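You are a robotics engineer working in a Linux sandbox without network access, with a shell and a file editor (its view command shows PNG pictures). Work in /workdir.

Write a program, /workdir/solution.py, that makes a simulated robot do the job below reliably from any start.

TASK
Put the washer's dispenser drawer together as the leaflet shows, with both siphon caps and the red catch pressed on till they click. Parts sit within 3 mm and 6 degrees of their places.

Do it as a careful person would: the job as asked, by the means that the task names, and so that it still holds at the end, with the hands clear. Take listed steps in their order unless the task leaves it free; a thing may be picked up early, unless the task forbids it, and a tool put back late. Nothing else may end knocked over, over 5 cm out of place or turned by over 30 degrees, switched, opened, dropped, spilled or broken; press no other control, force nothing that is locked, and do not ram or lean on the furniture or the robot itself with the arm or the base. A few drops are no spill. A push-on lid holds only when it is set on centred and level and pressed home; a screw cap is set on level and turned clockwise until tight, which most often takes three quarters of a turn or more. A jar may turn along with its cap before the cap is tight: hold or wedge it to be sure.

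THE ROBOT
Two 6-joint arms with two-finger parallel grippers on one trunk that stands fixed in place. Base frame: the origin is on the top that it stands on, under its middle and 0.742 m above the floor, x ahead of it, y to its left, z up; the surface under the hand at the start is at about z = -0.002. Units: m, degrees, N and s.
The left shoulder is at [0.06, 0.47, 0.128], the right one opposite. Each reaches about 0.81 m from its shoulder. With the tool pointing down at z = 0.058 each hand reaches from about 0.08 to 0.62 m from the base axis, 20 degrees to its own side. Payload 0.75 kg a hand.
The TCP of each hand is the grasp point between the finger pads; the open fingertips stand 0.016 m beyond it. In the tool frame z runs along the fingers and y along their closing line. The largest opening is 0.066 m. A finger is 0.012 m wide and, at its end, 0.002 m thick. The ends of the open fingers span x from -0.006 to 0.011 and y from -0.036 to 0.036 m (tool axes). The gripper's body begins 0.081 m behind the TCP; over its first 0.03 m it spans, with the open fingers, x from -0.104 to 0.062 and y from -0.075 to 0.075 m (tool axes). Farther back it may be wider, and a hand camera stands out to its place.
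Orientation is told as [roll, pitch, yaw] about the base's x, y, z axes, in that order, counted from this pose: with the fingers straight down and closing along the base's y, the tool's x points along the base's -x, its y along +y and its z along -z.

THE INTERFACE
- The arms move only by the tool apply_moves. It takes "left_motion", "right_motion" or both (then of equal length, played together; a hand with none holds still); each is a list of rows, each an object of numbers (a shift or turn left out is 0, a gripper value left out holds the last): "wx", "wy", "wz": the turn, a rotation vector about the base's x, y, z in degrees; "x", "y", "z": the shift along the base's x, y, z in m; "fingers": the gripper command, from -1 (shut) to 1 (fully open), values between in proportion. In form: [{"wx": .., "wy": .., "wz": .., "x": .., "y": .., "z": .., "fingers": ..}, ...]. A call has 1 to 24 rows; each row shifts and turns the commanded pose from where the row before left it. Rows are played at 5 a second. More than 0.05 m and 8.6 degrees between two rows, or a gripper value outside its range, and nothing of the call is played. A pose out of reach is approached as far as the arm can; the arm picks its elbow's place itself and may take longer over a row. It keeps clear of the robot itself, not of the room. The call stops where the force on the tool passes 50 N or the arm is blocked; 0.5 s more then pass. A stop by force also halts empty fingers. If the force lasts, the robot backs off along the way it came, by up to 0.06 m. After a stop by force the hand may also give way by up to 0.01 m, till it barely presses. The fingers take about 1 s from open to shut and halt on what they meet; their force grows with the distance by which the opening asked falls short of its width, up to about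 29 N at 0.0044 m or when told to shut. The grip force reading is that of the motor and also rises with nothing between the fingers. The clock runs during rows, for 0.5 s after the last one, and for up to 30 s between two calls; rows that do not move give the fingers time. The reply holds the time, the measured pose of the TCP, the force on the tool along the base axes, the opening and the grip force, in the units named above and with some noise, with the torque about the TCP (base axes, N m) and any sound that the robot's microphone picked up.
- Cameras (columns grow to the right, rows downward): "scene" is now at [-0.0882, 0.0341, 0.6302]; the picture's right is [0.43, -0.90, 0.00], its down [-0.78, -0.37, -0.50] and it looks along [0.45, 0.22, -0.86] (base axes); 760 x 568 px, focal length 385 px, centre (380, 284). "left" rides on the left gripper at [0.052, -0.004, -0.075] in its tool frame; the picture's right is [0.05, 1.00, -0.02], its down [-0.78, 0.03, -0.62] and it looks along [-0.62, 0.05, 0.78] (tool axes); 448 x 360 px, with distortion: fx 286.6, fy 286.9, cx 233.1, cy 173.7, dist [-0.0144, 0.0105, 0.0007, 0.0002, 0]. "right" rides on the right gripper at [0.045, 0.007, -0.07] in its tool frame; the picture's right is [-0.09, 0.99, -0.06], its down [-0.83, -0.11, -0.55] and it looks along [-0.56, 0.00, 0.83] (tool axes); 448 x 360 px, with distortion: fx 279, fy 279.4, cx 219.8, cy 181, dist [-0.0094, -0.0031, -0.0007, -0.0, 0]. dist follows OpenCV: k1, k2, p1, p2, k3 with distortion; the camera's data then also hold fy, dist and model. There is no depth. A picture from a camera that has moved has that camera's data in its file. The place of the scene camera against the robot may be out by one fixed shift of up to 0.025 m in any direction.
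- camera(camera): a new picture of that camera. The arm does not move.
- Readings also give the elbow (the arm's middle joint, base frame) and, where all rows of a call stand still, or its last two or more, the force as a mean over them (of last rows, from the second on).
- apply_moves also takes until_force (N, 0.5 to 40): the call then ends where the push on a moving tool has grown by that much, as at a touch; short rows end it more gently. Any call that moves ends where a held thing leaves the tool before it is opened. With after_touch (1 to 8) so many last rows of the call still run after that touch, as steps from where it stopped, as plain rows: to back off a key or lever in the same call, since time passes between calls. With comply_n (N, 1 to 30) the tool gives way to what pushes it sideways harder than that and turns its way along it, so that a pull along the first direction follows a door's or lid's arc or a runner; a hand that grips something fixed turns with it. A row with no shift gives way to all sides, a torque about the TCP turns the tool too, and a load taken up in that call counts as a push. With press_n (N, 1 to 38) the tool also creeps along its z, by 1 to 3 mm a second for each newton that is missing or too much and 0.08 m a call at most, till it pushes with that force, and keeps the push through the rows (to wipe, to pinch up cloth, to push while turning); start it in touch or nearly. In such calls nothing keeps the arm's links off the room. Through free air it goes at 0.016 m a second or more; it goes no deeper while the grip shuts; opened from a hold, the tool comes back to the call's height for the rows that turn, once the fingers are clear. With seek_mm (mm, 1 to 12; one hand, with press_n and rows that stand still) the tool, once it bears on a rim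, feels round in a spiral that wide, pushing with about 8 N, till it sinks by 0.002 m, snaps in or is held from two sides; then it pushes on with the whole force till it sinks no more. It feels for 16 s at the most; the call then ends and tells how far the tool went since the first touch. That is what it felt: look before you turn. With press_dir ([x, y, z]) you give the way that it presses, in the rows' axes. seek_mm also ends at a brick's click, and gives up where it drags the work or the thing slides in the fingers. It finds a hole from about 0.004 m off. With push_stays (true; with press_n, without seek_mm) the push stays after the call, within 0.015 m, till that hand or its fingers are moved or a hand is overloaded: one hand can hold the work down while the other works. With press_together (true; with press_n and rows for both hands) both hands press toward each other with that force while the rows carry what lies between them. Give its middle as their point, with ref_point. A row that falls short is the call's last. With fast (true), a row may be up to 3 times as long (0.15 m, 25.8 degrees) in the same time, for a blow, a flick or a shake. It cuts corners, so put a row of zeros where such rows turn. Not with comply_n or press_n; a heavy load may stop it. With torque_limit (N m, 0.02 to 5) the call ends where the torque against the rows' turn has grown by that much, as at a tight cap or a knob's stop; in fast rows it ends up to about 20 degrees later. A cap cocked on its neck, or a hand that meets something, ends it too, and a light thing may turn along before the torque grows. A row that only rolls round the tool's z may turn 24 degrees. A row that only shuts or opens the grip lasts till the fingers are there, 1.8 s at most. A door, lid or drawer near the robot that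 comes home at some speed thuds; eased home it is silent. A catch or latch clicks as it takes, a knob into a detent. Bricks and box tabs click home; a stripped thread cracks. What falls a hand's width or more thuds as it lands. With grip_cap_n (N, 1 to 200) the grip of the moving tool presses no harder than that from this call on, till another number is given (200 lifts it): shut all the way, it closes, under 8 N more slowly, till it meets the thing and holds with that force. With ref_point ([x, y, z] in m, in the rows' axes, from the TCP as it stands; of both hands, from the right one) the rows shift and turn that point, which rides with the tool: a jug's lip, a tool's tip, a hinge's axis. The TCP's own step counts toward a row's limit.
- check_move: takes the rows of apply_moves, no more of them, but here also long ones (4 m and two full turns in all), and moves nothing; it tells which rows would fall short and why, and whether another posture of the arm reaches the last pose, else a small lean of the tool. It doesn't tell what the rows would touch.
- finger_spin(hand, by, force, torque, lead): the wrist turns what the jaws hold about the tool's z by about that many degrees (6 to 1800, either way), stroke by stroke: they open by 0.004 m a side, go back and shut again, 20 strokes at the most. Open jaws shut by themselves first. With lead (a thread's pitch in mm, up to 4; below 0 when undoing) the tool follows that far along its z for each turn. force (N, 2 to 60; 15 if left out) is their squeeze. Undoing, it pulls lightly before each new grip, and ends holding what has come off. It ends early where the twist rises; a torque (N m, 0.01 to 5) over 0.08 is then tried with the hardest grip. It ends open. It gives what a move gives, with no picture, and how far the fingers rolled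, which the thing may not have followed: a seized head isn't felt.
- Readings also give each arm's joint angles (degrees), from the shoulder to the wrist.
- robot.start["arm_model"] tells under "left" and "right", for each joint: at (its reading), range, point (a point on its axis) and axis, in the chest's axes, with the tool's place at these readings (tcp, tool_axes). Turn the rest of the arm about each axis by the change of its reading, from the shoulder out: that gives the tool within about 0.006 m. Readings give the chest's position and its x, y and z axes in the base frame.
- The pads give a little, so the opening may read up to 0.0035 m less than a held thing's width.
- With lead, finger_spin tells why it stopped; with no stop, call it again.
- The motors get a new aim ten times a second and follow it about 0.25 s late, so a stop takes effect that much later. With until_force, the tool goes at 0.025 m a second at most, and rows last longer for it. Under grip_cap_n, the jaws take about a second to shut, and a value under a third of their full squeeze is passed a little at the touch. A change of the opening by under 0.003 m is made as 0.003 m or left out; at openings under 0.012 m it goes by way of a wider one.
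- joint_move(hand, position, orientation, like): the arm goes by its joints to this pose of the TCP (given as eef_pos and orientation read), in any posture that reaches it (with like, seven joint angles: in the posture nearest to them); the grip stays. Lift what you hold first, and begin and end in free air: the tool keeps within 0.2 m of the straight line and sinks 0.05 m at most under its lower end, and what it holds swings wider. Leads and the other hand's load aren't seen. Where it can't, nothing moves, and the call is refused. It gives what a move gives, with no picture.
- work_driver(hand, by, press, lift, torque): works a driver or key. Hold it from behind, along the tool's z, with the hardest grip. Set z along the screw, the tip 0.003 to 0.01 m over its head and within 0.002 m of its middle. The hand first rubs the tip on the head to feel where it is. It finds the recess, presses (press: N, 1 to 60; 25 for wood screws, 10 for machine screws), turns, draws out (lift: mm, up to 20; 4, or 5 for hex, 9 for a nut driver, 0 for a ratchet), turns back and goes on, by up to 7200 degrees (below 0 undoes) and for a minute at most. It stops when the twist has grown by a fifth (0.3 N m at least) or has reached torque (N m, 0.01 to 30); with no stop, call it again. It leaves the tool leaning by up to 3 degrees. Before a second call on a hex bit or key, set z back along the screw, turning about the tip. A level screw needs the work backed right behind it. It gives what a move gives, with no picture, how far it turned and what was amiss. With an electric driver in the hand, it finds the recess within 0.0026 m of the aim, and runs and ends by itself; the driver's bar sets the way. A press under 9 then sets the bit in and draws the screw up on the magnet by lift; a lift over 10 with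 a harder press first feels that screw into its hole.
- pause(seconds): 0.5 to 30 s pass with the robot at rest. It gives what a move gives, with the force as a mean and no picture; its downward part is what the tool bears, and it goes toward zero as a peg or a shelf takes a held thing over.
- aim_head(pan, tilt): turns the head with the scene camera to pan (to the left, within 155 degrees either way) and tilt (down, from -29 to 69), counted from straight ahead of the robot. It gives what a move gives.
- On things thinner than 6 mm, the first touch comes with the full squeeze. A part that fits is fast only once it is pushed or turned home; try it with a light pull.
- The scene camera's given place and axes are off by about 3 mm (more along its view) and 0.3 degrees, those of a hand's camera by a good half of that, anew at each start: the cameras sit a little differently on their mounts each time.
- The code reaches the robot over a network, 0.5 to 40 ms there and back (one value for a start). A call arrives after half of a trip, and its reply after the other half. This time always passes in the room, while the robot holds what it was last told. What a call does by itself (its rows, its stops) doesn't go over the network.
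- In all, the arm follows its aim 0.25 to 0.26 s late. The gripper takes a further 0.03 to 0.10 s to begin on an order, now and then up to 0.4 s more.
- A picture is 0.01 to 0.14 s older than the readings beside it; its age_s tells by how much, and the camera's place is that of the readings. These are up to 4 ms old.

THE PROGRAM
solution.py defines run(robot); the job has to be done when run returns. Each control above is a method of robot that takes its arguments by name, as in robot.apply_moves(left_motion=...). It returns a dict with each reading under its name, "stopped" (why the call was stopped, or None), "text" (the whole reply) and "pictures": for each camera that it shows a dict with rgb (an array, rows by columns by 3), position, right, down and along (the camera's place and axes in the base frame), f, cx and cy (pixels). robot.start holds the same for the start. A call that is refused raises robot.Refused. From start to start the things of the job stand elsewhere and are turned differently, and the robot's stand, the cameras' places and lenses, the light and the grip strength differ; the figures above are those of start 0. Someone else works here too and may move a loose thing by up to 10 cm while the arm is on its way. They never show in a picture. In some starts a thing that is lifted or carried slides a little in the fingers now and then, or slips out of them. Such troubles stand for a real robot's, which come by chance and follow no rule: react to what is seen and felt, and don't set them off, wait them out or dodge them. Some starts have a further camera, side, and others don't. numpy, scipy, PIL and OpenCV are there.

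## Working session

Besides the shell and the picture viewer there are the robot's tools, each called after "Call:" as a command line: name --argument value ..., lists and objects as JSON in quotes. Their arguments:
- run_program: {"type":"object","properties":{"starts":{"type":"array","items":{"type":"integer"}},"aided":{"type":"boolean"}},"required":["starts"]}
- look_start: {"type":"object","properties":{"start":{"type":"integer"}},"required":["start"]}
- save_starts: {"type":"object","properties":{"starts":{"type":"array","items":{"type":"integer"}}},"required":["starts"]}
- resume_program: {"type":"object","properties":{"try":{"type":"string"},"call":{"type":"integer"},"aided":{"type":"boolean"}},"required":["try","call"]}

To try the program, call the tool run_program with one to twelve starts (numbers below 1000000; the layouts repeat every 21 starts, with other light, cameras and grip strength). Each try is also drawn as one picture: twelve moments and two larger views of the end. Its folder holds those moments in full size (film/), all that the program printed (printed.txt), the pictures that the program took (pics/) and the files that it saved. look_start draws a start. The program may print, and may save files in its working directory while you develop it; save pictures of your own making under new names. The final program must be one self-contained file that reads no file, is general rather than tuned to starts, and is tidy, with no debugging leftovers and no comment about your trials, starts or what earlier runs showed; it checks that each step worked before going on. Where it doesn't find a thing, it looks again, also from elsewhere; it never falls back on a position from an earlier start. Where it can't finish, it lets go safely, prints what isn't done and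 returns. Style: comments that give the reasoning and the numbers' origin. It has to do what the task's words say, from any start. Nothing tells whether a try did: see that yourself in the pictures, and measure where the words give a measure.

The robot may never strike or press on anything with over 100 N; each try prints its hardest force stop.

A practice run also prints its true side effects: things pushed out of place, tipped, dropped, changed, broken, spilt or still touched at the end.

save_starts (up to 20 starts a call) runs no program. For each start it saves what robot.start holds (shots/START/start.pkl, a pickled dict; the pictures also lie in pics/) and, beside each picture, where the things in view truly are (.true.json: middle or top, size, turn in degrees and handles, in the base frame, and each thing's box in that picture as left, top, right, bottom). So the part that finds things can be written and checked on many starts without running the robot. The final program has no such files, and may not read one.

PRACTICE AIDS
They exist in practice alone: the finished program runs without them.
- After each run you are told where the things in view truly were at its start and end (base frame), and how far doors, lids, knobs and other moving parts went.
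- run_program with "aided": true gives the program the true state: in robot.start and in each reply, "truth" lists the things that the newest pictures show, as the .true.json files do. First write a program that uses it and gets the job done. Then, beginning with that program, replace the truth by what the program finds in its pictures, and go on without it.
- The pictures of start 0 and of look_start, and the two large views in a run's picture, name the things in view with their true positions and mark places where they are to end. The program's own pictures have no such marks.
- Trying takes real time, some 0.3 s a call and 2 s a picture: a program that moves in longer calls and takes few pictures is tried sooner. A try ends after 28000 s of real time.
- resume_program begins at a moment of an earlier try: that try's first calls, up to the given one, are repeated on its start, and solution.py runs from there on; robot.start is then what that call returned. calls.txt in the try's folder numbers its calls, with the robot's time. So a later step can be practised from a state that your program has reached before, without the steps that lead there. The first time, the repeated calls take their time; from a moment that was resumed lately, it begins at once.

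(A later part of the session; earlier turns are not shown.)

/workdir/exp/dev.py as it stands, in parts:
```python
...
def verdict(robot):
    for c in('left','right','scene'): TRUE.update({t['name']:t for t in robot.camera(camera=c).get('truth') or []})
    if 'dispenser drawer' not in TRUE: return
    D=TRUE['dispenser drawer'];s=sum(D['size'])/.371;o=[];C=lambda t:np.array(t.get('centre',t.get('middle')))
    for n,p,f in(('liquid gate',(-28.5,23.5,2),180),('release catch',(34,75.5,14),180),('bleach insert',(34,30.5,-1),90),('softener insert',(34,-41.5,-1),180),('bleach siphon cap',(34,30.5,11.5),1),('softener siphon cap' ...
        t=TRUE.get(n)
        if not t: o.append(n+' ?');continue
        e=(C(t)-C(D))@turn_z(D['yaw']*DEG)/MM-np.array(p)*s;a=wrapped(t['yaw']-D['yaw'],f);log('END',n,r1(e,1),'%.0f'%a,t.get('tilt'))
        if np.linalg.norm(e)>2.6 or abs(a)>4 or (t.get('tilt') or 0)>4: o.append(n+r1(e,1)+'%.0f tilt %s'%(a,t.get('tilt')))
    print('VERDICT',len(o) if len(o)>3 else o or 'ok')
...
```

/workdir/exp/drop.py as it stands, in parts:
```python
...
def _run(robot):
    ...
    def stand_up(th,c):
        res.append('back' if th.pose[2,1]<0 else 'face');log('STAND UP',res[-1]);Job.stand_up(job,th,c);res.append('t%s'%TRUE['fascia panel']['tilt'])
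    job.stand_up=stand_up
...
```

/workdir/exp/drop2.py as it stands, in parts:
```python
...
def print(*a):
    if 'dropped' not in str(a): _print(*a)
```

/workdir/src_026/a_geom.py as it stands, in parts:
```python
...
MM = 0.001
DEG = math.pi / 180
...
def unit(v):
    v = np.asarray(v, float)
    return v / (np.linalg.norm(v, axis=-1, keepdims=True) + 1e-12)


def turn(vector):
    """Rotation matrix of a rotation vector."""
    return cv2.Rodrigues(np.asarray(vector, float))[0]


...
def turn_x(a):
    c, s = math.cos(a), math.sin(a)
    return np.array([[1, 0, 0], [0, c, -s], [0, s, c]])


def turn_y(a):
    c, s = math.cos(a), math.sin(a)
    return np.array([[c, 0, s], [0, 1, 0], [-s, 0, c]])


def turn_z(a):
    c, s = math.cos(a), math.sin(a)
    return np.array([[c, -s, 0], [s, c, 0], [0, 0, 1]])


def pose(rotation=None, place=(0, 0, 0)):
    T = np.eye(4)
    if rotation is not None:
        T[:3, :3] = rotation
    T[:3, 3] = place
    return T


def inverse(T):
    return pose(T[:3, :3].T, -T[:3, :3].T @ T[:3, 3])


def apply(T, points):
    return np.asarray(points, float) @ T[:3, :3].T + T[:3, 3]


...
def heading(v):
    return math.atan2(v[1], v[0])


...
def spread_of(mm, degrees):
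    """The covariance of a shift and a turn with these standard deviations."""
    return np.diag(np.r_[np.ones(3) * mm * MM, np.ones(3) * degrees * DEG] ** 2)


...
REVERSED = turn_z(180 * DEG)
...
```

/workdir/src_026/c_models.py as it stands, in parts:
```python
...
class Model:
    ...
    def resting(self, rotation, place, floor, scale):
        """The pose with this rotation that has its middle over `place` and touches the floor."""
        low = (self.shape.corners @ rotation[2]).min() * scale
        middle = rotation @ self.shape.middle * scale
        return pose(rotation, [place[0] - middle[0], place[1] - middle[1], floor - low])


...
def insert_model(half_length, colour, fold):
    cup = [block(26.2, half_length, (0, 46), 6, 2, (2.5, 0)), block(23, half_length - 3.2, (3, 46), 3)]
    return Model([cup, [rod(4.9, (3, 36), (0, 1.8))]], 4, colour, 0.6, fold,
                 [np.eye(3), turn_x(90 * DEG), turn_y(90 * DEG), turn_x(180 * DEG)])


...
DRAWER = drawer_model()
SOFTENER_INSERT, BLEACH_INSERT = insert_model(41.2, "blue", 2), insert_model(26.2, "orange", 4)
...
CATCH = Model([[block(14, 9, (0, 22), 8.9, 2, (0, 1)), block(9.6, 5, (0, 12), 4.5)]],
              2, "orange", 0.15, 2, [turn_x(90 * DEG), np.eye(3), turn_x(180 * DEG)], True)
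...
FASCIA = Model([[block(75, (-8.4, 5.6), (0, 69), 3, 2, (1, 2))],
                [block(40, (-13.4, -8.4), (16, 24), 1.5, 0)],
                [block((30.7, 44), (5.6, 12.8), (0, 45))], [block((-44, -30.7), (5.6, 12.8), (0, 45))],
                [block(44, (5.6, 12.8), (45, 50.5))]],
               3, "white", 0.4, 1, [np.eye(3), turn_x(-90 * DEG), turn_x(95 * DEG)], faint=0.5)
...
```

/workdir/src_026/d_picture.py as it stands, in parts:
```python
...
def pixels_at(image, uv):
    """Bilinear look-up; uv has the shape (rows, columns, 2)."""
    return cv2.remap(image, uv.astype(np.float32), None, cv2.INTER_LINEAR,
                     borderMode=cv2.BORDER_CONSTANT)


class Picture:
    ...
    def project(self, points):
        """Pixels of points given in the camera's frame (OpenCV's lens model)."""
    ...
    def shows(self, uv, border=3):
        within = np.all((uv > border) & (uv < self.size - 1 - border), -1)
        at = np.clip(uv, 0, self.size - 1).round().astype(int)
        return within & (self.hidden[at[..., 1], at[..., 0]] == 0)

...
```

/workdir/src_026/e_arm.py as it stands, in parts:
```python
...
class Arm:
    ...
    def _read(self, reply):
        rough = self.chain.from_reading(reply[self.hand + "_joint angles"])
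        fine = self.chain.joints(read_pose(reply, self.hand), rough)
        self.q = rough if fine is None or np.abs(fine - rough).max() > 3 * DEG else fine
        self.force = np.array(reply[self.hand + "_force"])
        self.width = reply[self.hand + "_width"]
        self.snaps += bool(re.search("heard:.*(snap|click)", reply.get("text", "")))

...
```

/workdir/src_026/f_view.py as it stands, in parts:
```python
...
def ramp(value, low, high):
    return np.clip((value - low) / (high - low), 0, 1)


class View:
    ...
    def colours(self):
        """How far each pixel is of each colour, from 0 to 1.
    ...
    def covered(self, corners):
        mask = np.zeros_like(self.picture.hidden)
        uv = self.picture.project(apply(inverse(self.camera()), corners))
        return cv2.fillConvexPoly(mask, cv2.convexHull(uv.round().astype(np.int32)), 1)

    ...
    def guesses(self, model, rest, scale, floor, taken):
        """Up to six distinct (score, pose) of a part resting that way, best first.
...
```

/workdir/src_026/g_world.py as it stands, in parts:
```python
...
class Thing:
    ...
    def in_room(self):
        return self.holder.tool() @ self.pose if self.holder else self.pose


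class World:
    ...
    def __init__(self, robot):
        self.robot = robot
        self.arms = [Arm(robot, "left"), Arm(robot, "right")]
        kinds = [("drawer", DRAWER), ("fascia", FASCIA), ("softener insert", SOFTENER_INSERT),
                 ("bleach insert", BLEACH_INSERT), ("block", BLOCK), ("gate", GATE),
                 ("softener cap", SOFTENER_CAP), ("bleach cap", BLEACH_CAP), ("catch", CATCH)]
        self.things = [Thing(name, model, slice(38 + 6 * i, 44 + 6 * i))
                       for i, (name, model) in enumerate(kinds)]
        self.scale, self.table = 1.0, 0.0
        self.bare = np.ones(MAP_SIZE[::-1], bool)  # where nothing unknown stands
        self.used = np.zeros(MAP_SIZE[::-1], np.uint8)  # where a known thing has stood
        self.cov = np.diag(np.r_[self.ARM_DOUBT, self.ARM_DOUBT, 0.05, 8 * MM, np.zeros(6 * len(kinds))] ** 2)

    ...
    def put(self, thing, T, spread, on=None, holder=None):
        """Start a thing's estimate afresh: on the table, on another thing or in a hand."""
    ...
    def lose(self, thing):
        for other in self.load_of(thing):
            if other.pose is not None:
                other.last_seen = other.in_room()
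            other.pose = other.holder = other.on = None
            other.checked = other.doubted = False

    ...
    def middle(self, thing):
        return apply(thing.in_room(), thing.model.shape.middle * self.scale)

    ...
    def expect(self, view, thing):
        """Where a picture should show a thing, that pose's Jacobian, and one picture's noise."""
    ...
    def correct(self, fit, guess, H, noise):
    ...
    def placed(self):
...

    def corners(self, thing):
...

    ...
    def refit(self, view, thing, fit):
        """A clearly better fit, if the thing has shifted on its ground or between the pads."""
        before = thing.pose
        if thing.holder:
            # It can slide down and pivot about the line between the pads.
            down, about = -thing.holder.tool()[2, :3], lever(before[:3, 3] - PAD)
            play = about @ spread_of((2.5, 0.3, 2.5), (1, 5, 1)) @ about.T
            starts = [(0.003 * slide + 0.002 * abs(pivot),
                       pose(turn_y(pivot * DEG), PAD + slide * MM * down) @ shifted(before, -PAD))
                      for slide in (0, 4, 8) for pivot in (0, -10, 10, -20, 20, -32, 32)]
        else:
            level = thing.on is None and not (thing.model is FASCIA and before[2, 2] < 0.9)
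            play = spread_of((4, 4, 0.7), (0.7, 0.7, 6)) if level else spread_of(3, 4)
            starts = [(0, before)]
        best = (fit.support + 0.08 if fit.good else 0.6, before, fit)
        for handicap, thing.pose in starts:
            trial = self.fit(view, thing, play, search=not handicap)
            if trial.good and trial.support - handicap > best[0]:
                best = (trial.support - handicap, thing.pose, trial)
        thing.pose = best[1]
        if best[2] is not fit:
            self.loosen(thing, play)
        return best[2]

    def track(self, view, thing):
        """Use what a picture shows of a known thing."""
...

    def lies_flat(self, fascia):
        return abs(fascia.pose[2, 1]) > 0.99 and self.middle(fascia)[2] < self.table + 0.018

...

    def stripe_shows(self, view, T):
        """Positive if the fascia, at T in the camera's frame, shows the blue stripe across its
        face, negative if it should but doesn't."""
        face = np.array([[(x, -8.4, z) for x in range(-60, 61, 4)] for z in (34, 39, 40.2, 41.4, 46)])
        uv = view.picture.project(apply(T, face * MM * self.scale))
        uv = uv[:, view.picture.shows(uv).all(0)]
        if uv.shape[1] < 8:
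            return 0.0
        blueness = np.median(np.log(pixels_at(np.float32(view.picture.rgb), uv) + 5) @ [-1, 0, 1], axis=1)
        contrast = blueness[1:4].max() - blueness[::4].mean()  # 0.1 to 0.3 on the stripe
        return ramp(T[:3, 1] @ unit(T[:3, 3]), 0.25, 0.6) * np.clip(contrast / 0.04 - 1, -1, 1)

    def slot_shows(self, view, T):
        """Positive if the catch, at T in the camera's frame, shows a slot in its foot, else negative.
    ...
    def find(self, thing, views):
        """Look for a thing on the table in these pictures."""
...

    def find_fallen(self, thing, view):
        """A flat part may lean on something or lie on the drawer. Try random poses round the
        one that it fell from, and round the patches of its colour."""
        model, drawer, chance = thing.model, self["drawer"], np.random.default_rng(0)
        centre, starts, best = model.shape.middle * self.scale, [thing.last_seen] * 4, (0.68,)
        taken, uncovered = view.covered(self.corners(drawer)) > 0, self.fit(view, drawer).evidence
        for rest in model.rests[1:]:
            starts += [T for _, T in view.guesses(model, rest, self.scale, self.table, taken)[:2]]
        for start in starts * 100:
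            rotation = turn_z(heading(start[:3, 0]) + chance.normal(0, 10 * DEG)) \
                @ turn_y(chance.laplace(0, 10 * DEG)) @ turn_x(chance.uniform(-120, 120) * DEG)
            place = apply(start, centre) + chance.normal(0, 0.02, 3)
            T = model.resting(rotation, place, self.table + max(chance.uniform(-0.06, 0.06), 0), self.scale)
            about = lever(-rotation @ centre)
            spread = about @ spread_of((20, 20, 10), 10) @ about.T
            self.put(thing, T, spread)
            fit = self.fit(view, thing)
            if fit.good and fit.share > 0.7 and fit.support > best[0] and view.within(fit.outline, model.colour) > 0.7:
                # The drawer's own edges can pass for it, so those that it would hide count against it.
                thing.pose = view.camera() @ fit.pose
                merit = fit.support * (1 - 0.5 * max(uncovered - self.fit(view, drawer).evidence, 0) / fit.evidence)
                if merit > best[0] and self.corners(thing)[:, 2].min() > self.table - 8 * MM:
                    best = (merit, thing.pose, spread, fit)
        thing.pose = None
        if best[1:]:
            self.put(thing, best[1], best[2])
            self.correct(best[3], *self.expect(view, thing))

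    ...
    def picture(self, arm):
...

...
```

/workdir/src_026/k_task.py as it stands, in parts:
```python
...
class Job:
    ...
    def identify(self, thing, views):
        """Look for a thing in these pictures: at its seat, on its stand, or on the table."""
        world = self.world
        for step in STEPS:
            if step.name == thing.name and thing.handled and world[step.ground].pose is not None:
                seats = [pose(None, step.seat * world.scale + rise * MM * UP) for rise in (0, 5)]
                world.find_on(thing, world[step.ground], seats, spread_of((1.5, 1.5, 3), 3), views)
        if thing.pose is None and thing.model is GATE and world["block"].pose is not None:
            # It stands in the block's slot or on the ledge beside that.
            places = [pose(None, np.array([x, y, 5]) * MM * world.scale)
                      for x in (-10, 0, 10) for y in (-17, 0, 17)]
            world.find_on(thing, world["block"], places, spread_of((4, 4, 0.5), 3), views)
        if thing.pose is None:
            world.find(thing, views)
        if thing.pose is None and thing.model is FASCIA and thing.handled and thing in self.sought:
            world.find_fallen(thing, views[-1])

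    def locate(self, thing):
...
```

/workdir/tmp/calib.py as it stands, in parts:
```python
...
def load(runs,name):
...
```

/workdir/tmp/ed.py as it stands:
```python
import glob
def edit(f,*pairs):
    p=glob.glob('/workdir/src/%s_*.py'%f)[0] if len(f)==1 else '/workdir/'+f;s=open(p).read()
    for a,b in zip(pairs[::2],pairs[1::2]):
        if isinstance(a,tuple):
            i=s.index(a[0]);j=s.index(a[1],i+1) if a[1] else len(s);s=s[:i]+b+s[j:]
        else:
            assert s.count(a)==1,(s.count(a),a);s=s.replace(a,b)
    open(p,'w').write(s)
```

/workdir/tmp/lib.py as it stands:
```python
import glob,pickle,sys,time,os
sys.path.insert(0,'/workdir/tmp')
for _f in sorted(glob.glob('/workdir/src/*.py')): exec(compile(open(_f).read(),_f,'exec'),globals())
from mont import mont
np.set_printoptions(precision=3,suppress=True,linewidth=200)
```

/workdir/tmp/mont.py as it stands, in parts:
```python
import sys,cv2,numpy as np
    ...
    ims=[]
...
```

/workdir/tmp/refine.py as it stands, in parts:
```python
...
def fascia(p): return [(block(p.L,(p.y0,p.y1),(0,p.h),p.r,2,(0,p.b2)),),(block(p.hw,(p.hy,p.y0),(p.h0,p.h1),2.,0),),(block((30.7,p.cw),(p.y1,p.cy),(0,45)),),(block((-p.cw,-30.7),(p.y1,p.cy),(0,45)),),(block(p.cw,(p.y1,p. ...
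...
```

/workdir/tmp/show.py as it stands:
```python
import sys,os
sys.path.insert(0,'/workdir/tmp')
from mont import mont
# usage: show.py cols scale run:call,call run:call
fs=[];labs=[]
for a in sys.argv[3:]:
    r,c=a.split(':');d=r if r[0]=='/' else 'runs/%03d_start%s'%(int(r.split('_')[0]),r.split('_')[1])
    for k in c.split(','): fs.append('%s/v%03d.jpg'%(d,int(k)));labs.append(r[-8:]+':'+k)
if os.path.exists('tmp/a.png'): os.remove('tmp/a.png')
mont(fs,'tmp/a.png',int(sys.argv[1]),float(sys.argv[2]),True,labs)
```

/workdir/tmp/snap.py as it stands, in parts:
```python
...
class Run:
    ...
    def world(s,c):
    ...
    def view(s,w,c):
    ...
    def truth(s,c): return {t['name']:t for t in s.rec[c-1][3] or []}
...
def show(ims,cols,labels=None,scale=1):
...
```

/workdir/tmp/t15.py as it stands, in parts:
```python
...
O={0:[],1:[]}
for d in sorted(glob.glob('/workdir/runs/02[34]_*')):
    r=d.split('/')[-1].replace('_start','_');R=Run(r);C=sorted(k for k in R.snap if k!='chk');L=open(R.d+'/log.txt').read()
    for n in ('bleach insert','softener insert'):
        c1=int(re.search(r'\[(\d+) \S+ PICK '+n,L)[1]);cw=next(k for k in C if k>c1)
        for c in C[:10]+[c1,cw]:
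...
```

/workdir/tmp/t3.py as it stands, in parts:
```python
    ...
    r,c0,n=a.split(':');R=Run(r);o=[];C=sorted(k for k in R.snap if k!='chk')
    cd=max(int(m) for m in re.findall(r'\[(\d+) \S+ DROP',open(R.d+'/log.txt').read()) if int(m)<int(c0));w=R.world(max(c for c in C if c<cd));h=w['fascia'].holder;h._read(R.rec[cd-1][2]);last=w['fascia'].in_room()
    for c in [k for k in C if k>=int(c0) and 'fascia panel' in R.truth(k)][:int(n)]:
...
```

```bash
cd /workdir/tmp; export OMP_NUM_THREADS=1 OPENBLAS_NUM_THREADS=1; python - <<'E'
from ed import edit
edit('c','''turn_y(90 * DEG), turn_x(180 * DEG)])
''','''turn_y(90 * DEG), turn_x(180 * DEG)], True)
''')
edit('g',
'level = thing.on is None and not (thing.model is FASCIA and before[2, 2] < 0.9)',
'level = not (thing.on or self.askew(thing) or thing.model is FASCIA and before[2, 2] < 0.9)',
('    def lies_flat(self','    def stripe_shows'),
'''    def askew(self, thing):
        """Whether a loose thing leans on something or lies on top of it."""
        ups = np.array([(thing.pose @ twin)[2, :3] for twin in thing.model.twins])
        level = max((ups @ rest[2]).max() for rest in thing.model.rests) > math.cos(8 * DEG)
        return not level or self.corners(thing)[:, 2].min() > self.table + 5 * MM

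    def lies_flat(self, fascia):
        return fascia.pose[2, 2] < 0.9 and not self.askew(fascia)

    def rivals(self, thing):
        """The other ways round in which a thing would have nearly the same outline."""
        R, model = thing.pose[:3, :3], thing.model
        turned = [R @ turn_y(math.pi) if model is CATCH else REVERSED @ R]
        if model in (SOFTENER_INSERT, BLEACH_INSERT):
            turned = [R @ turn_y(angle * DEG) for angle in (90, 180, 270)]
            turned += [R @ turn_x(angle * DEG) for angle in (90, 270) if model is BLEACH_INSERT]
        elif model is FASCIA and self.lies_flat(thing):
            over = turn_z(heading(R[:, 0])) @ model.rests[2 if R[2, 1] < 0 else 1]
            turned += [over, REVERSED @ over]
        elif model is FASCIA and R[2, 2] < 0.9:
            turned = [R @ turn(math.pi * axis) for axis in np.eye(3)]
        floor = self.corners(thing)[:, 2].min() if self.askew(thing) else self.table
        return [model.resting(rotation, self.middle(thing), floor, self.scale) for rotation in turned]

    def weigh_ends(self, view, thing):
        """Compare a thing's pose with its rivals, and take one of those if it fits better."""
        T, rivals = thing.pose, self.rivals(thing)
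        looser = spread_of(4, 3) if self.askew(thing) else spread_of((4, 4, 0), (0, 0, 2))
        if thing.model is CATCH:
            fit, rival = view.fits[thing], rivals[0]
            ours, theirs = (self.slot_shows(view, fit.pose @ inverse(T) @ U) for U in (T, rival))
            thing.lead += (ours - theirs) * ramp(fit.share, 0.75, 0.9)
        else:
            trials = []
            for thing.pose in rivals + [T]:
                fit = self.fit(view, thing, looser)
                trials.append((4 * fit.support + self.mark_shows(view, thing.model, fit.pose), fit.share, thing.pose))
            ours, share, _ = trials.pop()
            theirs, their_share, rival = max(trials, key=lambda trial: trial[0])
            thing.lead += (ours - theirs) * ramp(min(share, their_share), 0.4, 0.8)
        if thing.lead < -0.2:
            thing.lead *= -1
            self.put(thing, rival, looser + spread_of(0.3, 0.3))
            fit = self.fit(view, thing)
            if fit.good:
                self.correct(fit, *self.expect(view, thing))

    def mark_shows(self, view, model, T):
        if model in (SOFTENER_INSERT, BLEACH_INSERT):
            return self.mouth_shows(view, model.shape.high, T)
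        return self.stripe_shows(view, T) if model is FASCIA else 0.0

    def mouth_shows(self, view, corner, T):
        """Positive if an insert, at T in the camera's frame, shows a bright rim round a dark hollow,
        negative if it should but doesn't."""
        square = np.array([turn_z(k * 90 * DEG) @ [1, t, 1] for k in range(4) for t in np.linspace(-0.7, 0.7, 8)])
        rings = apply(T, np.array([square * (corner - [inset * MM, inset * MM, 0]) for inset in (2, 5, 7)]) * self.scale)
        uv = view.picture.project(rings)
        uv = uv[:, view.picture.shows(uv).all(0)]
        if uv.shape[1] < 20:
            return 0.0
        light = np.log(pixels_at(np.float32(view.picture.rgb), uv).max(2) + 5)
        contrast = np.median(light[0] - light[1:].min(0))  # over 0.3 on a rim, under 0.25 on a plain face
        return ramp(-T[:3, 2] @ unit(rings[0].mean(0)), 0.2, 0.5) * np.clip(contrast / 0.2 - 1, -0.7, 1.5)

''',
('    def find_fallen','            place = apply(start'),
'''    def find_fallen(self, thing, view):
        """A part that has fallen may lean on something or lie on the drawer. Try random poses round
        the one that it fell from, and round the patches of its colour."""
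        model, drawer, chance = thing.model, self["drawer"], np.random.default_rng(0)
        centre, starts, best = model.shape.middle * self.scale, [thing.last_seen] * 4, (0.68,)
        taken = (view.covered(self.corners(drawer)) > 0) & (model.colour == DRAWER.colour)
        uncovered = self.fit(view, drawer).evidence
        for rest in model.rests:
            starts += [T for _, T in view.guesses(model, rest, self.scale, self.table, taken)[:2]]
        for start in starts * 100:
            if model is FASCIA:  # it topples about its long edge
                rotation = turn_z(heading(start[:3, 0]) + chance.normal(0, 10 * DEG)) \\
                    @ turn_y(chance.laplace(0, 10 * DEG)) @ turn_x(chance.uniform(-120, 120) * DEG)
            else:
                rotation = turn(chance.laplace(0, 15 * DEG, 3)) @ start[:3, :3]
''',
'''                if merit > best[0] and self.corners(thing)''','''                merit += 0.1 * min(self.mark_shows(view, model, fit.pose), 0)
                if merit > best[0] and self.corners(thing)''')
edit('k','''        if thing.pose is None:
            world.find(thing, views)
        if thing.pose is None and thing.model is FASCIA and thing.handled and thing in self.sought:
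            world.find_fallen(thing, views[-1])
''','''        if thing.pose is None and thing.handled and thing in self.sought:
            world.find_fallen(thing, views[-1])
        if thing.pose is None:
            world.find(thing, views)
''')
E
cat > t16.py <<'E'
from snap import *
NAME={'s':('softener insert',)*2,'b':('bleach insert',)*2,'g':('gate','liquid gate'),'f':('fascia','fascia panel'),'c':('catch','release catch'),'B':('bleach cap','bleach siphon cap')}
ims=[]
for a in sys.argv[1:]:
    k,r,c0,n=a.split(':');R=Run(r);C=sorted(k for k in R.snap if k!='chk');nm,tn=NAME[k]
    cd=max(int(m) for m in re.findall(r'\[(\d+) \S+ DROP',open(R.d+'/log.txt').read()) if int(m)<int(c0));w=R.world(max(c for c in C if c<cd));h=w[nm].holder;h._read(R.rec[cd-1][2]);last=w[nm].in_room()
    for c in [k for k in C if k>=int(c0) and tn in R.truth(k)][:int(n)]:
        w=R.world(c);th=w[nm];w.lose(th);th.last_seen=last;v=R.view(w,c);t=R.truth(c)[tn]
        for x in w.placed(): w.track(v,x)
        def d(): return '-' if th.pose is None else '%s tilt %.0f z%s s%.2f lead %.1f'%(np.round((w.middle(th)-t['centre'])/MM),math.acos(th.pose[2,2])/DEG,th.pose[:3,2].round(1),w.fit(v,th).support,th.lead)
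        w.find(th,[v]);a=d();t0=time.time();w.lose(th);th.last_seen=last;th.lead=0;w.find_fallen(th,v);b=d();t0=time.time()-t0
        if th.pose is not None: w.track(v,th);ims.append(cv2.resize(over(w,v,3,nm,[nm]),(300,300)))
        print(r,c,t.get('tilt'),'|',a,'|',b,'|',d(),'%.0fs'%t0)
ims and show(ims,6)
E
time python t16.py s:25_127:363:2 b:25_128:358:3 s:25_130:332:3 s:25_132:341:3 g:25_127:58:2 g:25_132:59:2
```

```text
25_127 363 90 | [ 2. -1.  1.] tilt 90 z[-0.9  0.3  0. ] s0.91 lead 0.0 | [-3. -0.  1.] tilt 98 z[ 0.9 -0.3 -0.1] s0.95 lead 0.0 | [-3. -0.  1.] tilt 98 z[ 0.9 -0.3 -0.1] s0.95 lead 0.2 23s
25_127 365 90 | [ 2. -1.  1.] tilt 90 z[-0.9  0.3  0. ] s0.86 lead 0.5 | [ 3. -1.  2.] tilt 89 z[-0.9  0.3  0. ] s0.87 lead 0.0 | [ 3. -1.  2.] tilt 89 z[-0.9  0.3  0. ] s0.87 lead 0.6 25s
25_128 358 40 | - | [-6.  2.  5.] tilt 140 z[ 0.6 -0.2 -0.8] s0.97 lead 0.0 | [-4.  2.  2.] tilt 40 z[-0.6  0.2  0.8] s0.93 lead 1.4 22s
25_128 360 40 | - | [-9. -1. 13.] tilt 90 z[ 0.3  1.  -0. ] s0.88 lead 0.0 | [-6.  1.  4.] tilt 40 z[-0.6  0.2  0.8] s0.88 lead 1.4 20s
25_128 362 40 | - | [-4.  1.  1.] tilt 40 z[-0.6  0.2  0.8] s0.92 lead 0.0 | [-4.  1.  1.] tilt 40 z[-0.6  0.2  0.8] s0.92 lead 1.5 22s
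25_130 332 28 | - | [ 7. -4.  4.] tilt 151 z[-0.   0.5 -0.9] s0.95 lead 0.0 | [ 7. -3.  2.] tilt 28 z[ 0.  -0.5  0.9] s0.75 lead 0.6 24s
25_130 334 28 | - | [ 7. -5.  5.] tilt 152 z[-0.   0.5 -0.9] s0.96 lead 0.0 | [ 7. -4.  2.] tilt 28 z[ 0.  -0.5  0.9] s0.74 lead 0.6 25s
25_130 336 28 | - | [ 7. -2.  5.] tilt 150 z[-0.   0.5 -0.9] s0.94 lead 0.0 | [ 7. -2.  5.] tilt 150 z[-0.   0.5 -0.9] s0.94 lead 0.5 25s
25_132 341 90 | - | [1. 1. 0.] tilt 175 z[-0.1 -0.1 -1. ] s0.67 lead 0.0 | [ 1. -0. -2.] tilt 175 z[-0.  -0.1 -1. ] s0.77 lead -0.1 24s
25_132 343 90 | - | [-1.  5.  9.] tilt 92 z[ 0.6  0.8 -0. ] s0.60 lead 0.0 | [-1.  5.  7.] tilt 88 z[-0.7 -0.8  0. ] s0.79 lead 0.8 24s
25_132 345 90 | - | [2. 2. 3.] tilt 169 z[ 0.1  0.2 -1. ] s0.82 lead 0.0 | [2. 2. 3.] tilt 168 z[ 0.1  0.2 -1. ] s0.82 lead -0.0 23s
25_127 58 110 | [-0. -0. -9.] tilt 87 z[0.9 0.3 0.1] s0.78 lead 0.0 | [ 0. -0. -2.] tilt 110 z[ 0.9  0.3 -0.3] s0.84 lead 0.0 | [ 0. -0. -2.] tilt 110 z[ 0.9  0.3 -0.3] s0.84 lead 0.0 15s
25_127 60 110 | - | [-0. -0. -1.] tilt 109 z[ 0.9  0.3 -0.3] s0.77 lead 0.0 | [-0. -0. -1.] tilt 109 z[ 0.9  0.3 -0.3] s0.77 lead 0.0 14s
25_132 59 86 | - | - | - 13s
25_132 61 86 | - | - | - 13s
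real	5m18.793s
user	5m25.608s
sys	0m4.272s
```

View /workdir/tmp/a.png

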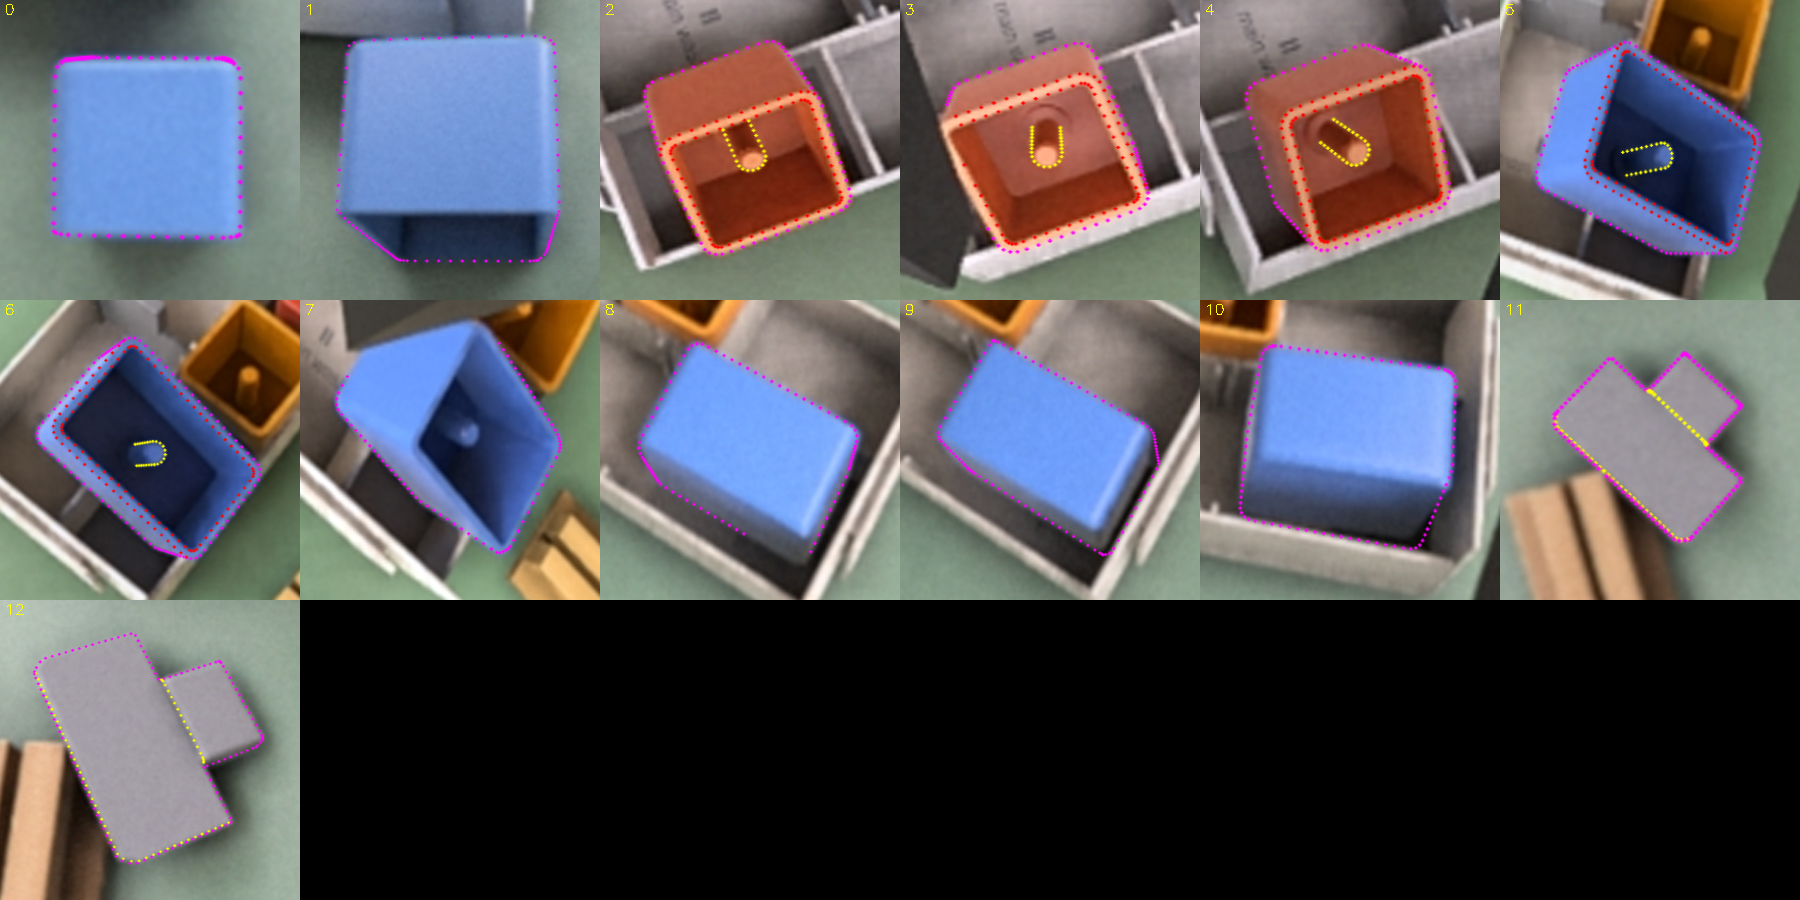

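```bash
cd /workdir/tmp; export OMP_NUM_THREADS=1 OPENBLAS_NUM_THREADS=1; cat > t17.py <<'E'
from snap import *
def cue(w,view,model,T):
    out=[]
    for inset,deg in ((5,1),(5,2),(7,1),(7,2)):
        high=model.shape.high-[inset*MM,inset*MM,0]
        g=np.array([(x,y,1) for x in np.linspace(-1,1,11) for y in np.linspace(-1,1,11)])
        P=apply(T,g*high*w.scale);uv=view.picture.project(P);s=view.picture.shows(uv)
        if s.mean()<.7: return None
        L=np.log(pixels_at(np.float32(view.picture.rgb),uv[None,s])[0].max(1)+5);A=g[s]
        if deg==2: A=np.c_[A,A[:,:2]**2,A[:,0]*A[:,1]]
        r=L-A@np.linalg.lstsq(A,L,rcond=None)[0];out.append(np.abs(r).mean())
    p=P.mean(0)
    return out+[-T[:3,2]@unit(p),np.linalg.norm(p)]
O={0:[],1:[]}
def faces(w,v,th,f,tag):
    m=pose(None,th.model.shape.middle*w.scale)
    for i,Q in enumerate([np.eye(3),turn_y(90*DEG),turn_y(-90*DEG),turn_y(180*DEG)]+[turn_x(90*DEG),turn_x(-90*DEG)]*(th.model is BLEACH_INSERT)):
        k=cue(w,v,th.model,f.pose@m@pose(Q)@inverse(m)@pose(None,[0,0,3*MM*(i not in(0,3))]))
        if k and k[4]>.2:
            O[int(i>0)].append(k)
            if tag and (i==0 and k[4]<.6 or tag[0]=='25_127'): print(tag,i,np.round(k,2))
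def report():
    for k,o in O.items():
        o=np.array(o)
        for lo,hi in ((.2,.35),(.35,.6),(.6,1)):
            s=o[(o[:,4]>lo)&(o[:,4]<hi)]
            if len(s): print(k,hi,len(s),*[np.percentile(s[:,j],[0,10,50,90,100]).round(2) for j in range(4)])
        O[k]=[]
for d in sorted(glob.glob('/workdir/runs/02[34]_*')):
    r=d.split('/')[-1].replace('_start','_');R=Run(r);C=sorted(k for k in R.snap if k!='chk');L=open(R.d+'/log.txt').read()
    for n in ('bleach insert','softener insert'):
        c1=int(re.search(r'\[(\d+) \S+ PICK '+n,L)[1]);cw=next(k for k in C if k>c1)
        for c in [k for k in C if k<=cw][::2]:
            w=R.world(cw);v=R.view(w,c);th=w[n];f=w.fit(v,th)
            if f.good and f.share>.7: faces(w,v,th,f,None)
report()
if not os.path.exists('t17.pkl'):
    P={}
    for n,r,c,z in (('softener insert','25_127',365,(.9,-.3,0)),('bleach insert','25_128',362,(-.6,.2,.8)),('softener insert','25_130',332,(0,-.5,.9))):
        R=Run(r);w=R.world(c);th=w[n];w.lose(th);v=R.view(w,c);th.last_seen=pose(None,R.truth(c)[n]['centre']);w.find_fallen(th,v);P[n,r,c]=max([th.pose]+w.rivals(th),key=lambda T:T[:3,2]@z)
    pickle.dump(P,open('t17.pkl','wb'))
for (n,r,c0),T in pickle.load(open('t17.pkl','rb')).items():
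    R=Run(r);C=sorted(k for k in R.snap if k!='chk')
    for c in [k for k in C if k>=c0-4 and n in R.truth(k) and np.allclose(R.truth(k)[n]['centre'],R.truth(c0)[n]['centre'],atol=.002)]:
        w=R.world(c);th=w[n];v=R.view(w,c);w.put(th,T,spread_of(3,2));f=w.fit(v,th)
        if f.good and f.share>.6: faces(w,v,th,f,(r,c))
report()
E
time python t17.py
```

```text
0 0.35 7 [0.18 0.18 0.19 0.26 0.3 ] [0.13 0.14 0.15 0.22 0.23] [0.14 0.14 0.16 0.25 0.27] [0.09 0.09 0.13 0.21 0.21]
0 0.6 48 [0.07 0.1  0.16 0.22 0.29] [0.06 0.08 0.12 0.15 0.26] [0.07 0.09 0.13 0.18 0.28] [0.04 0.07 0.1  0.14 0.25]
0 1 107 [0.09 0.12 0.19 0.29 0.34] [0.07 0.1  0.16 0.24 0.26] [0.08 0.11 0.17 0.26 0.31] [0.07 0.1  0.15 0.23 0.25]
1 0.35 49 [0.03 0.03 0.05 0.1  0.16] [0.01 0.03 0.04 0.07 0.13] [0.01 0.02 0.03 0.07 0.14] [0.01 0.02 0.02 0.05 0.12]
1 0.6 35 [0.03 0.04 0.05 0.07 0.11] [0.02 0.03 0.04 0.05 0.07] [0.02 0.02 0.03 0.05 0.11] [0.01 0.01 0.02 0.03 0.06]
1 1 56 [0.04 0.05 0.07 0.08 0.36] [0.02 0.03 0.04 0.06 0.27] [0.03 0.03 0.04 0.06 0.36] [0.01 0.01 0.02 0.03 0.24]
('25_127', 370) 3 [0.12 0.11 0.12 0.11 0.93 0.13]
('25_127', 377) 3 [0.14 0.12 0.13 0.12 0.89 0.13]
('25_127', 384) 3 [0.12 0.11 0.12 0.11 0.92 0.13]
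('25_127', 391) 3 [0.13 0.12 0.13 0.12 0.88 0.13]
('25_127', 393) 3 [0.14 0.13 0.14 0.13 0.9  0.11]
('25_128', 366) 0 [0.12 0.09 0.11 0.09 0.45 0.3 ]
('25_128', 396) 0 [0.09 0.08 0.09 0.09 0.4  0.22]
('25_128', 398) 0 [0.11 0.09 0.1  0.09 0.58 0.19]
('25_128', 400) 0 [0.1  0.08 0.09 0.09 0.38 0.26]
('25_128', 402) 0 [0.08 0.07 0.03 0.03 0.21 0.23]
('25_128', 406) 0 [0.1  0.08 0.06 0.05 0.22 0.37]
('25_130', 336) 0 [0.18 0.13 0.18 0.12 0.56 0.3 ]
('25_130', 373) 0 [0.1  0.08 0.09 0.06 0.31 0.24]
('25_130', 375) 0 [0.18 0.14 0.18 0.14 0.56 0.2 ]
0 0.35 3 [0.08 0.09 0.1  0.1  0.1 ] [0.07 0.07 0.08 0.08 0.08] [0.03 0.04 0.06 0.08 0.09] [0.03 0.04 0.05 0.06 0.06]
0 0.6 6 [0.09 0.09 0.12 0.18 0.18] [0.08 0.08 0.09 0.13 0.14] [0.09 0.09 0.11 0.18 0.18] [0.09 0.09 0.09 0.13 0.14]
0 1 9 [0.09 0.09 0.13 0.2  0.23] [0.08 0.08 0.1  0.17 0.18] [0.09 0.09 0.12 0.18 0.21] [0.08 0.09 0.1  0.16 0.17]
1 0.35 5 [0.04 0.04 0.06 0.09 0.1 ] [0.03 0.04 0.04 0.06 0.06] [0.02 0.02 0.04 0.05 0.05] [0.01 0.02 0.02 0.03 0.03]
1 0.6 7 [0.03 0.03 0.05 0.08 0.08] [0.03 0.03 0.05 0.06 0.07] [0.01 0.02 0.02 0.05 0.06] [0.01 0.01 0.02 0.03 0.03]
1 1 12 [0.02 0.03 0.12 0.16 0.18] [0.02 0.03 0.11 0.14 0.14] [0.01 0.01 0.12 0.16 0.17] [0.01 0.01 0.11 0.13 0.15]
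real	1m20.119s
user	1m21.071s
sys	0m1.054s
```

```bash
cd /workdir; python tmp/show.py 4 0.55 25_127:370,377,393 25_128:366,396,400 25_130:373,375
```

```text
(no output)
```

View /workdir/tmp/a.png

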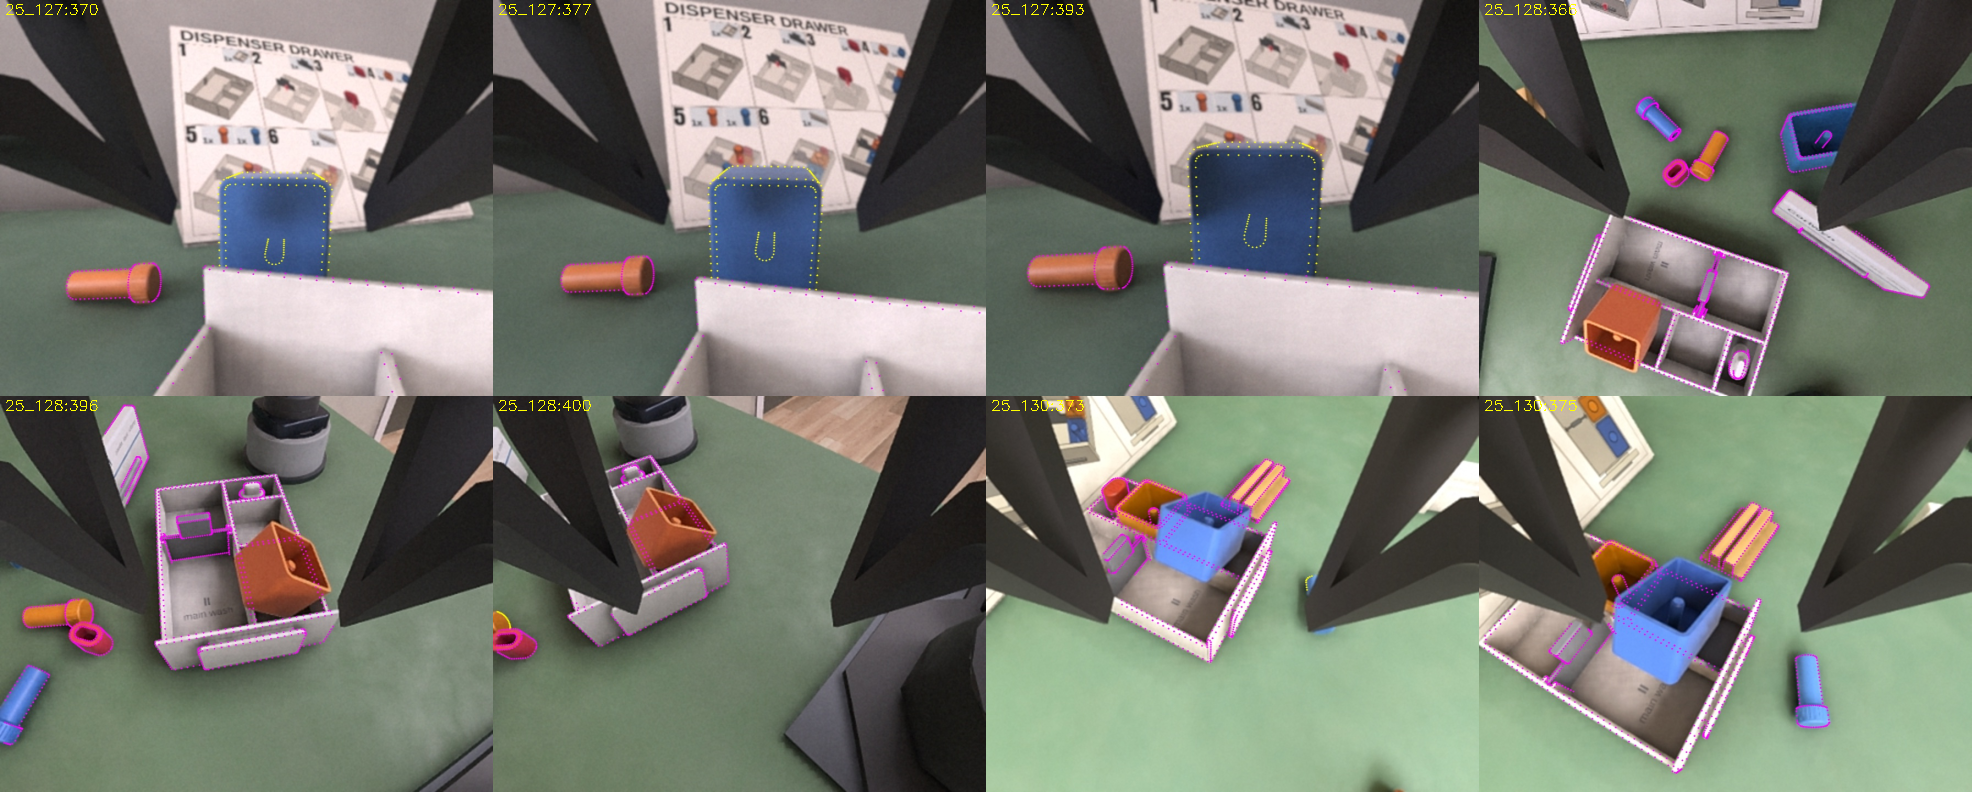

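```bash
cd /workdir/tmp; export OMP_NUM_THREADS=1 OPENBLAS_NUM_THREADS=1; python - <<'E'
from ed import edit
edit('tmp/t17.py',('    for inset,deg in','    p=P.mean'),'''    for inset,deg in ((4,2),(6,2)):
        high=model.shape.high-[inset*MM,inset*MM,0]
        g=np.array([(x,y,1) for x in np.linspace(-1,1,11) for y in np.linspace(-1,1,11)])
        P=apply(T,g*high*w.scale);uv=view.picture.project(P);s=view.picture.shows(uv)&(pixels_at(cv2.erode(view.colours[model.colour],np.ones((3,3))),uv[None])[0]>.9)
        if s.mean()<.5: return None
        L=np.log(pixels_at(np.float32(view.picture.rgb),uv[None,s])[0].max(1)+5);A=g[s]
        if deg==2: A=np.c_[A,A[:,:2]**2,A[:,0]*A[:,1]]
        r=L-A@np.linalg.lstsq(A,L,rcond=None)[0];out.append(np.abs(r).mean())
    square=np.array([turn_z(k*90*DEG)@[1,t,1] for k in range(4) for t in np.linspace(-.7,.7,8)])
    uv=view.picture.project(apply(T,np.array([square*(model.shape.high-[i*MM,i*MM,0]) for i in (2,5,7)])*w.scale))
    uv=uv[:,(view.picture.shows(uv)&(pixels_at(view.colours[model.colour],uv)>.5)).all(0)]
    if uv.shape[1]<12: return None
    L=np.log(pixels_at(np.float32(view.picture.rgb),uv).max(2)+5)
    out+=[np.mean(L[0]-L[1:].min(0)),np.percentile(L[0]-L[1:].min(0),30)]
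''',"k[4]>.2:","k[4]>.1:","(i==0 and k[4]<.6 or tag[0]=='25_127')","tag[0]=='25_127'")
E
time python t17.py
```

```text
0 0.35 6 [0.12 0.13 0.18 0.2  0.21] [0.11 0.12 0.12 0.17 0.2 ] [0.2  0.24 0.56 0.64 0.72] [0.05 0.07 0.27 0.46 0.63]
0 0.6 47 [0.07 0.09 0.12 0.19 0.22] [0.05 0.07 0.11 0.13 0.22] [0.29 0.36 0.46 0.62 1.02] [0.16 0.23 0.31 0.49 0.66]
0 1 109 [0.09 0.11 0.18 0.23 0.27] [0.06 0.1  0.15 0.23 0.25] [0.36 0.62 0.81 0.99 1.22] [0.21 0.31 0.57 0.81 1.06]
1 0.35 37 [0.   0.01 0.02 0.04 0.05] [0.   0.01 0.01 0.03 0.03] [-0.19 -0.12 -0.03  0.2   0.24] [-0.4  -0.27 -0.05  0.13  0.19]
1 0.6 32 [0.01 0.02 0.03 0.05 0.06] [0.01 0.01 0.02 0.02 0.03] [-0.17 -0.09  0.11  0.3   0.36] [-0.27 -0.18  0.01  0.2   0.31]
1 1 49 [0.01 0.02 0.02 0.04 0.08] [0.01 0.01 0.01 0.02 0.07] [-0.34 -0.12 -0.05  0.12  0.26] [-0.35 -0.23 -0.13  0.03  0.2 ]
('25_127', 365) 0 [0.16 0.12 0.45 0.4  0.17 0.18]
('25_127', 370) 3 [0.05 0.04 0.04 0.02 0.93 0.13]
('25_127', 373) 3 [ 0.01  0.01 -0.1  -0.14  0.16  0.18]
('25_127', 377) 3 [0.05 0.05 0.03 0.   0.89 0.13]
('25_127', 380) 3 [ 0.01  0.01 -0.1  -0.13  0.17  0.18]
('25_127', 384) 3 [0.05 0.04 0.02 0.01 0.92 0.13]
('25_127', 387) 3 [ 0.01  0.01 -0.1  -0.14  0.17  0.18]
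('25_127', 391) 3 [ 0.06  0.05  0.01 -0.02  0.88  0.13]
('25_127', 393) 3 [ 0.08  0.07  0.01 -0.04  0.9   0.11]
0 0.35 3 [0.08 0.08 0.08 0.09 0.09] [0.05 0.05 0.07 0.07 0.07] [0.28 0.29 0.31 0.67 0.77] [0.04 0.08 0.24 0.62 0.71]
0 0.6 6 [0.09 0.09 0.1  0.15 0.16] [0.09 0.09 0.09 0.13 0.14] [0.56 0.56 0.61 0.68 0.7 ] [0.07 0.1  0.48 0.54 0.56]
0 1 9 [0.08 0.08 0.11 0.19 0.2 ] [0.08 0.08 0.1  0.17 0.18] [0.51 0.56 0.65 0.7  0.73] [0.15 0.15 0.43 0.54 0.59]
1 0.35 2 [0.02 0.02 0.02 0.02 0.02] [0.02 0.02 0.02 0.02 0.02] [-0.14 -0.13 -0.08 -0.02 -0.01] [-0.32 -0.29 -0.18 -0.08 -0.05]
1 0.6 7 [0.01 0.01 0.02 0.04 0.04] [0.01 0.01 0.01 0.03 0.03] [-0.13 -0.07  0.11  0.15  0.15] [-0.09 -0.04  0.01  0.04  0.05]
1 1 11 [0.01 0.01 0.04 0.06 0.08] [0.01 0.01 0.03 0.05 0.07] [-0.07  0.01  0.04  0.17  0.21] [-0.11 -0.04  0.01  0.02  0.1 ]
real	0m22.319s
user	0m21.518s
sys	0m0.692s
```

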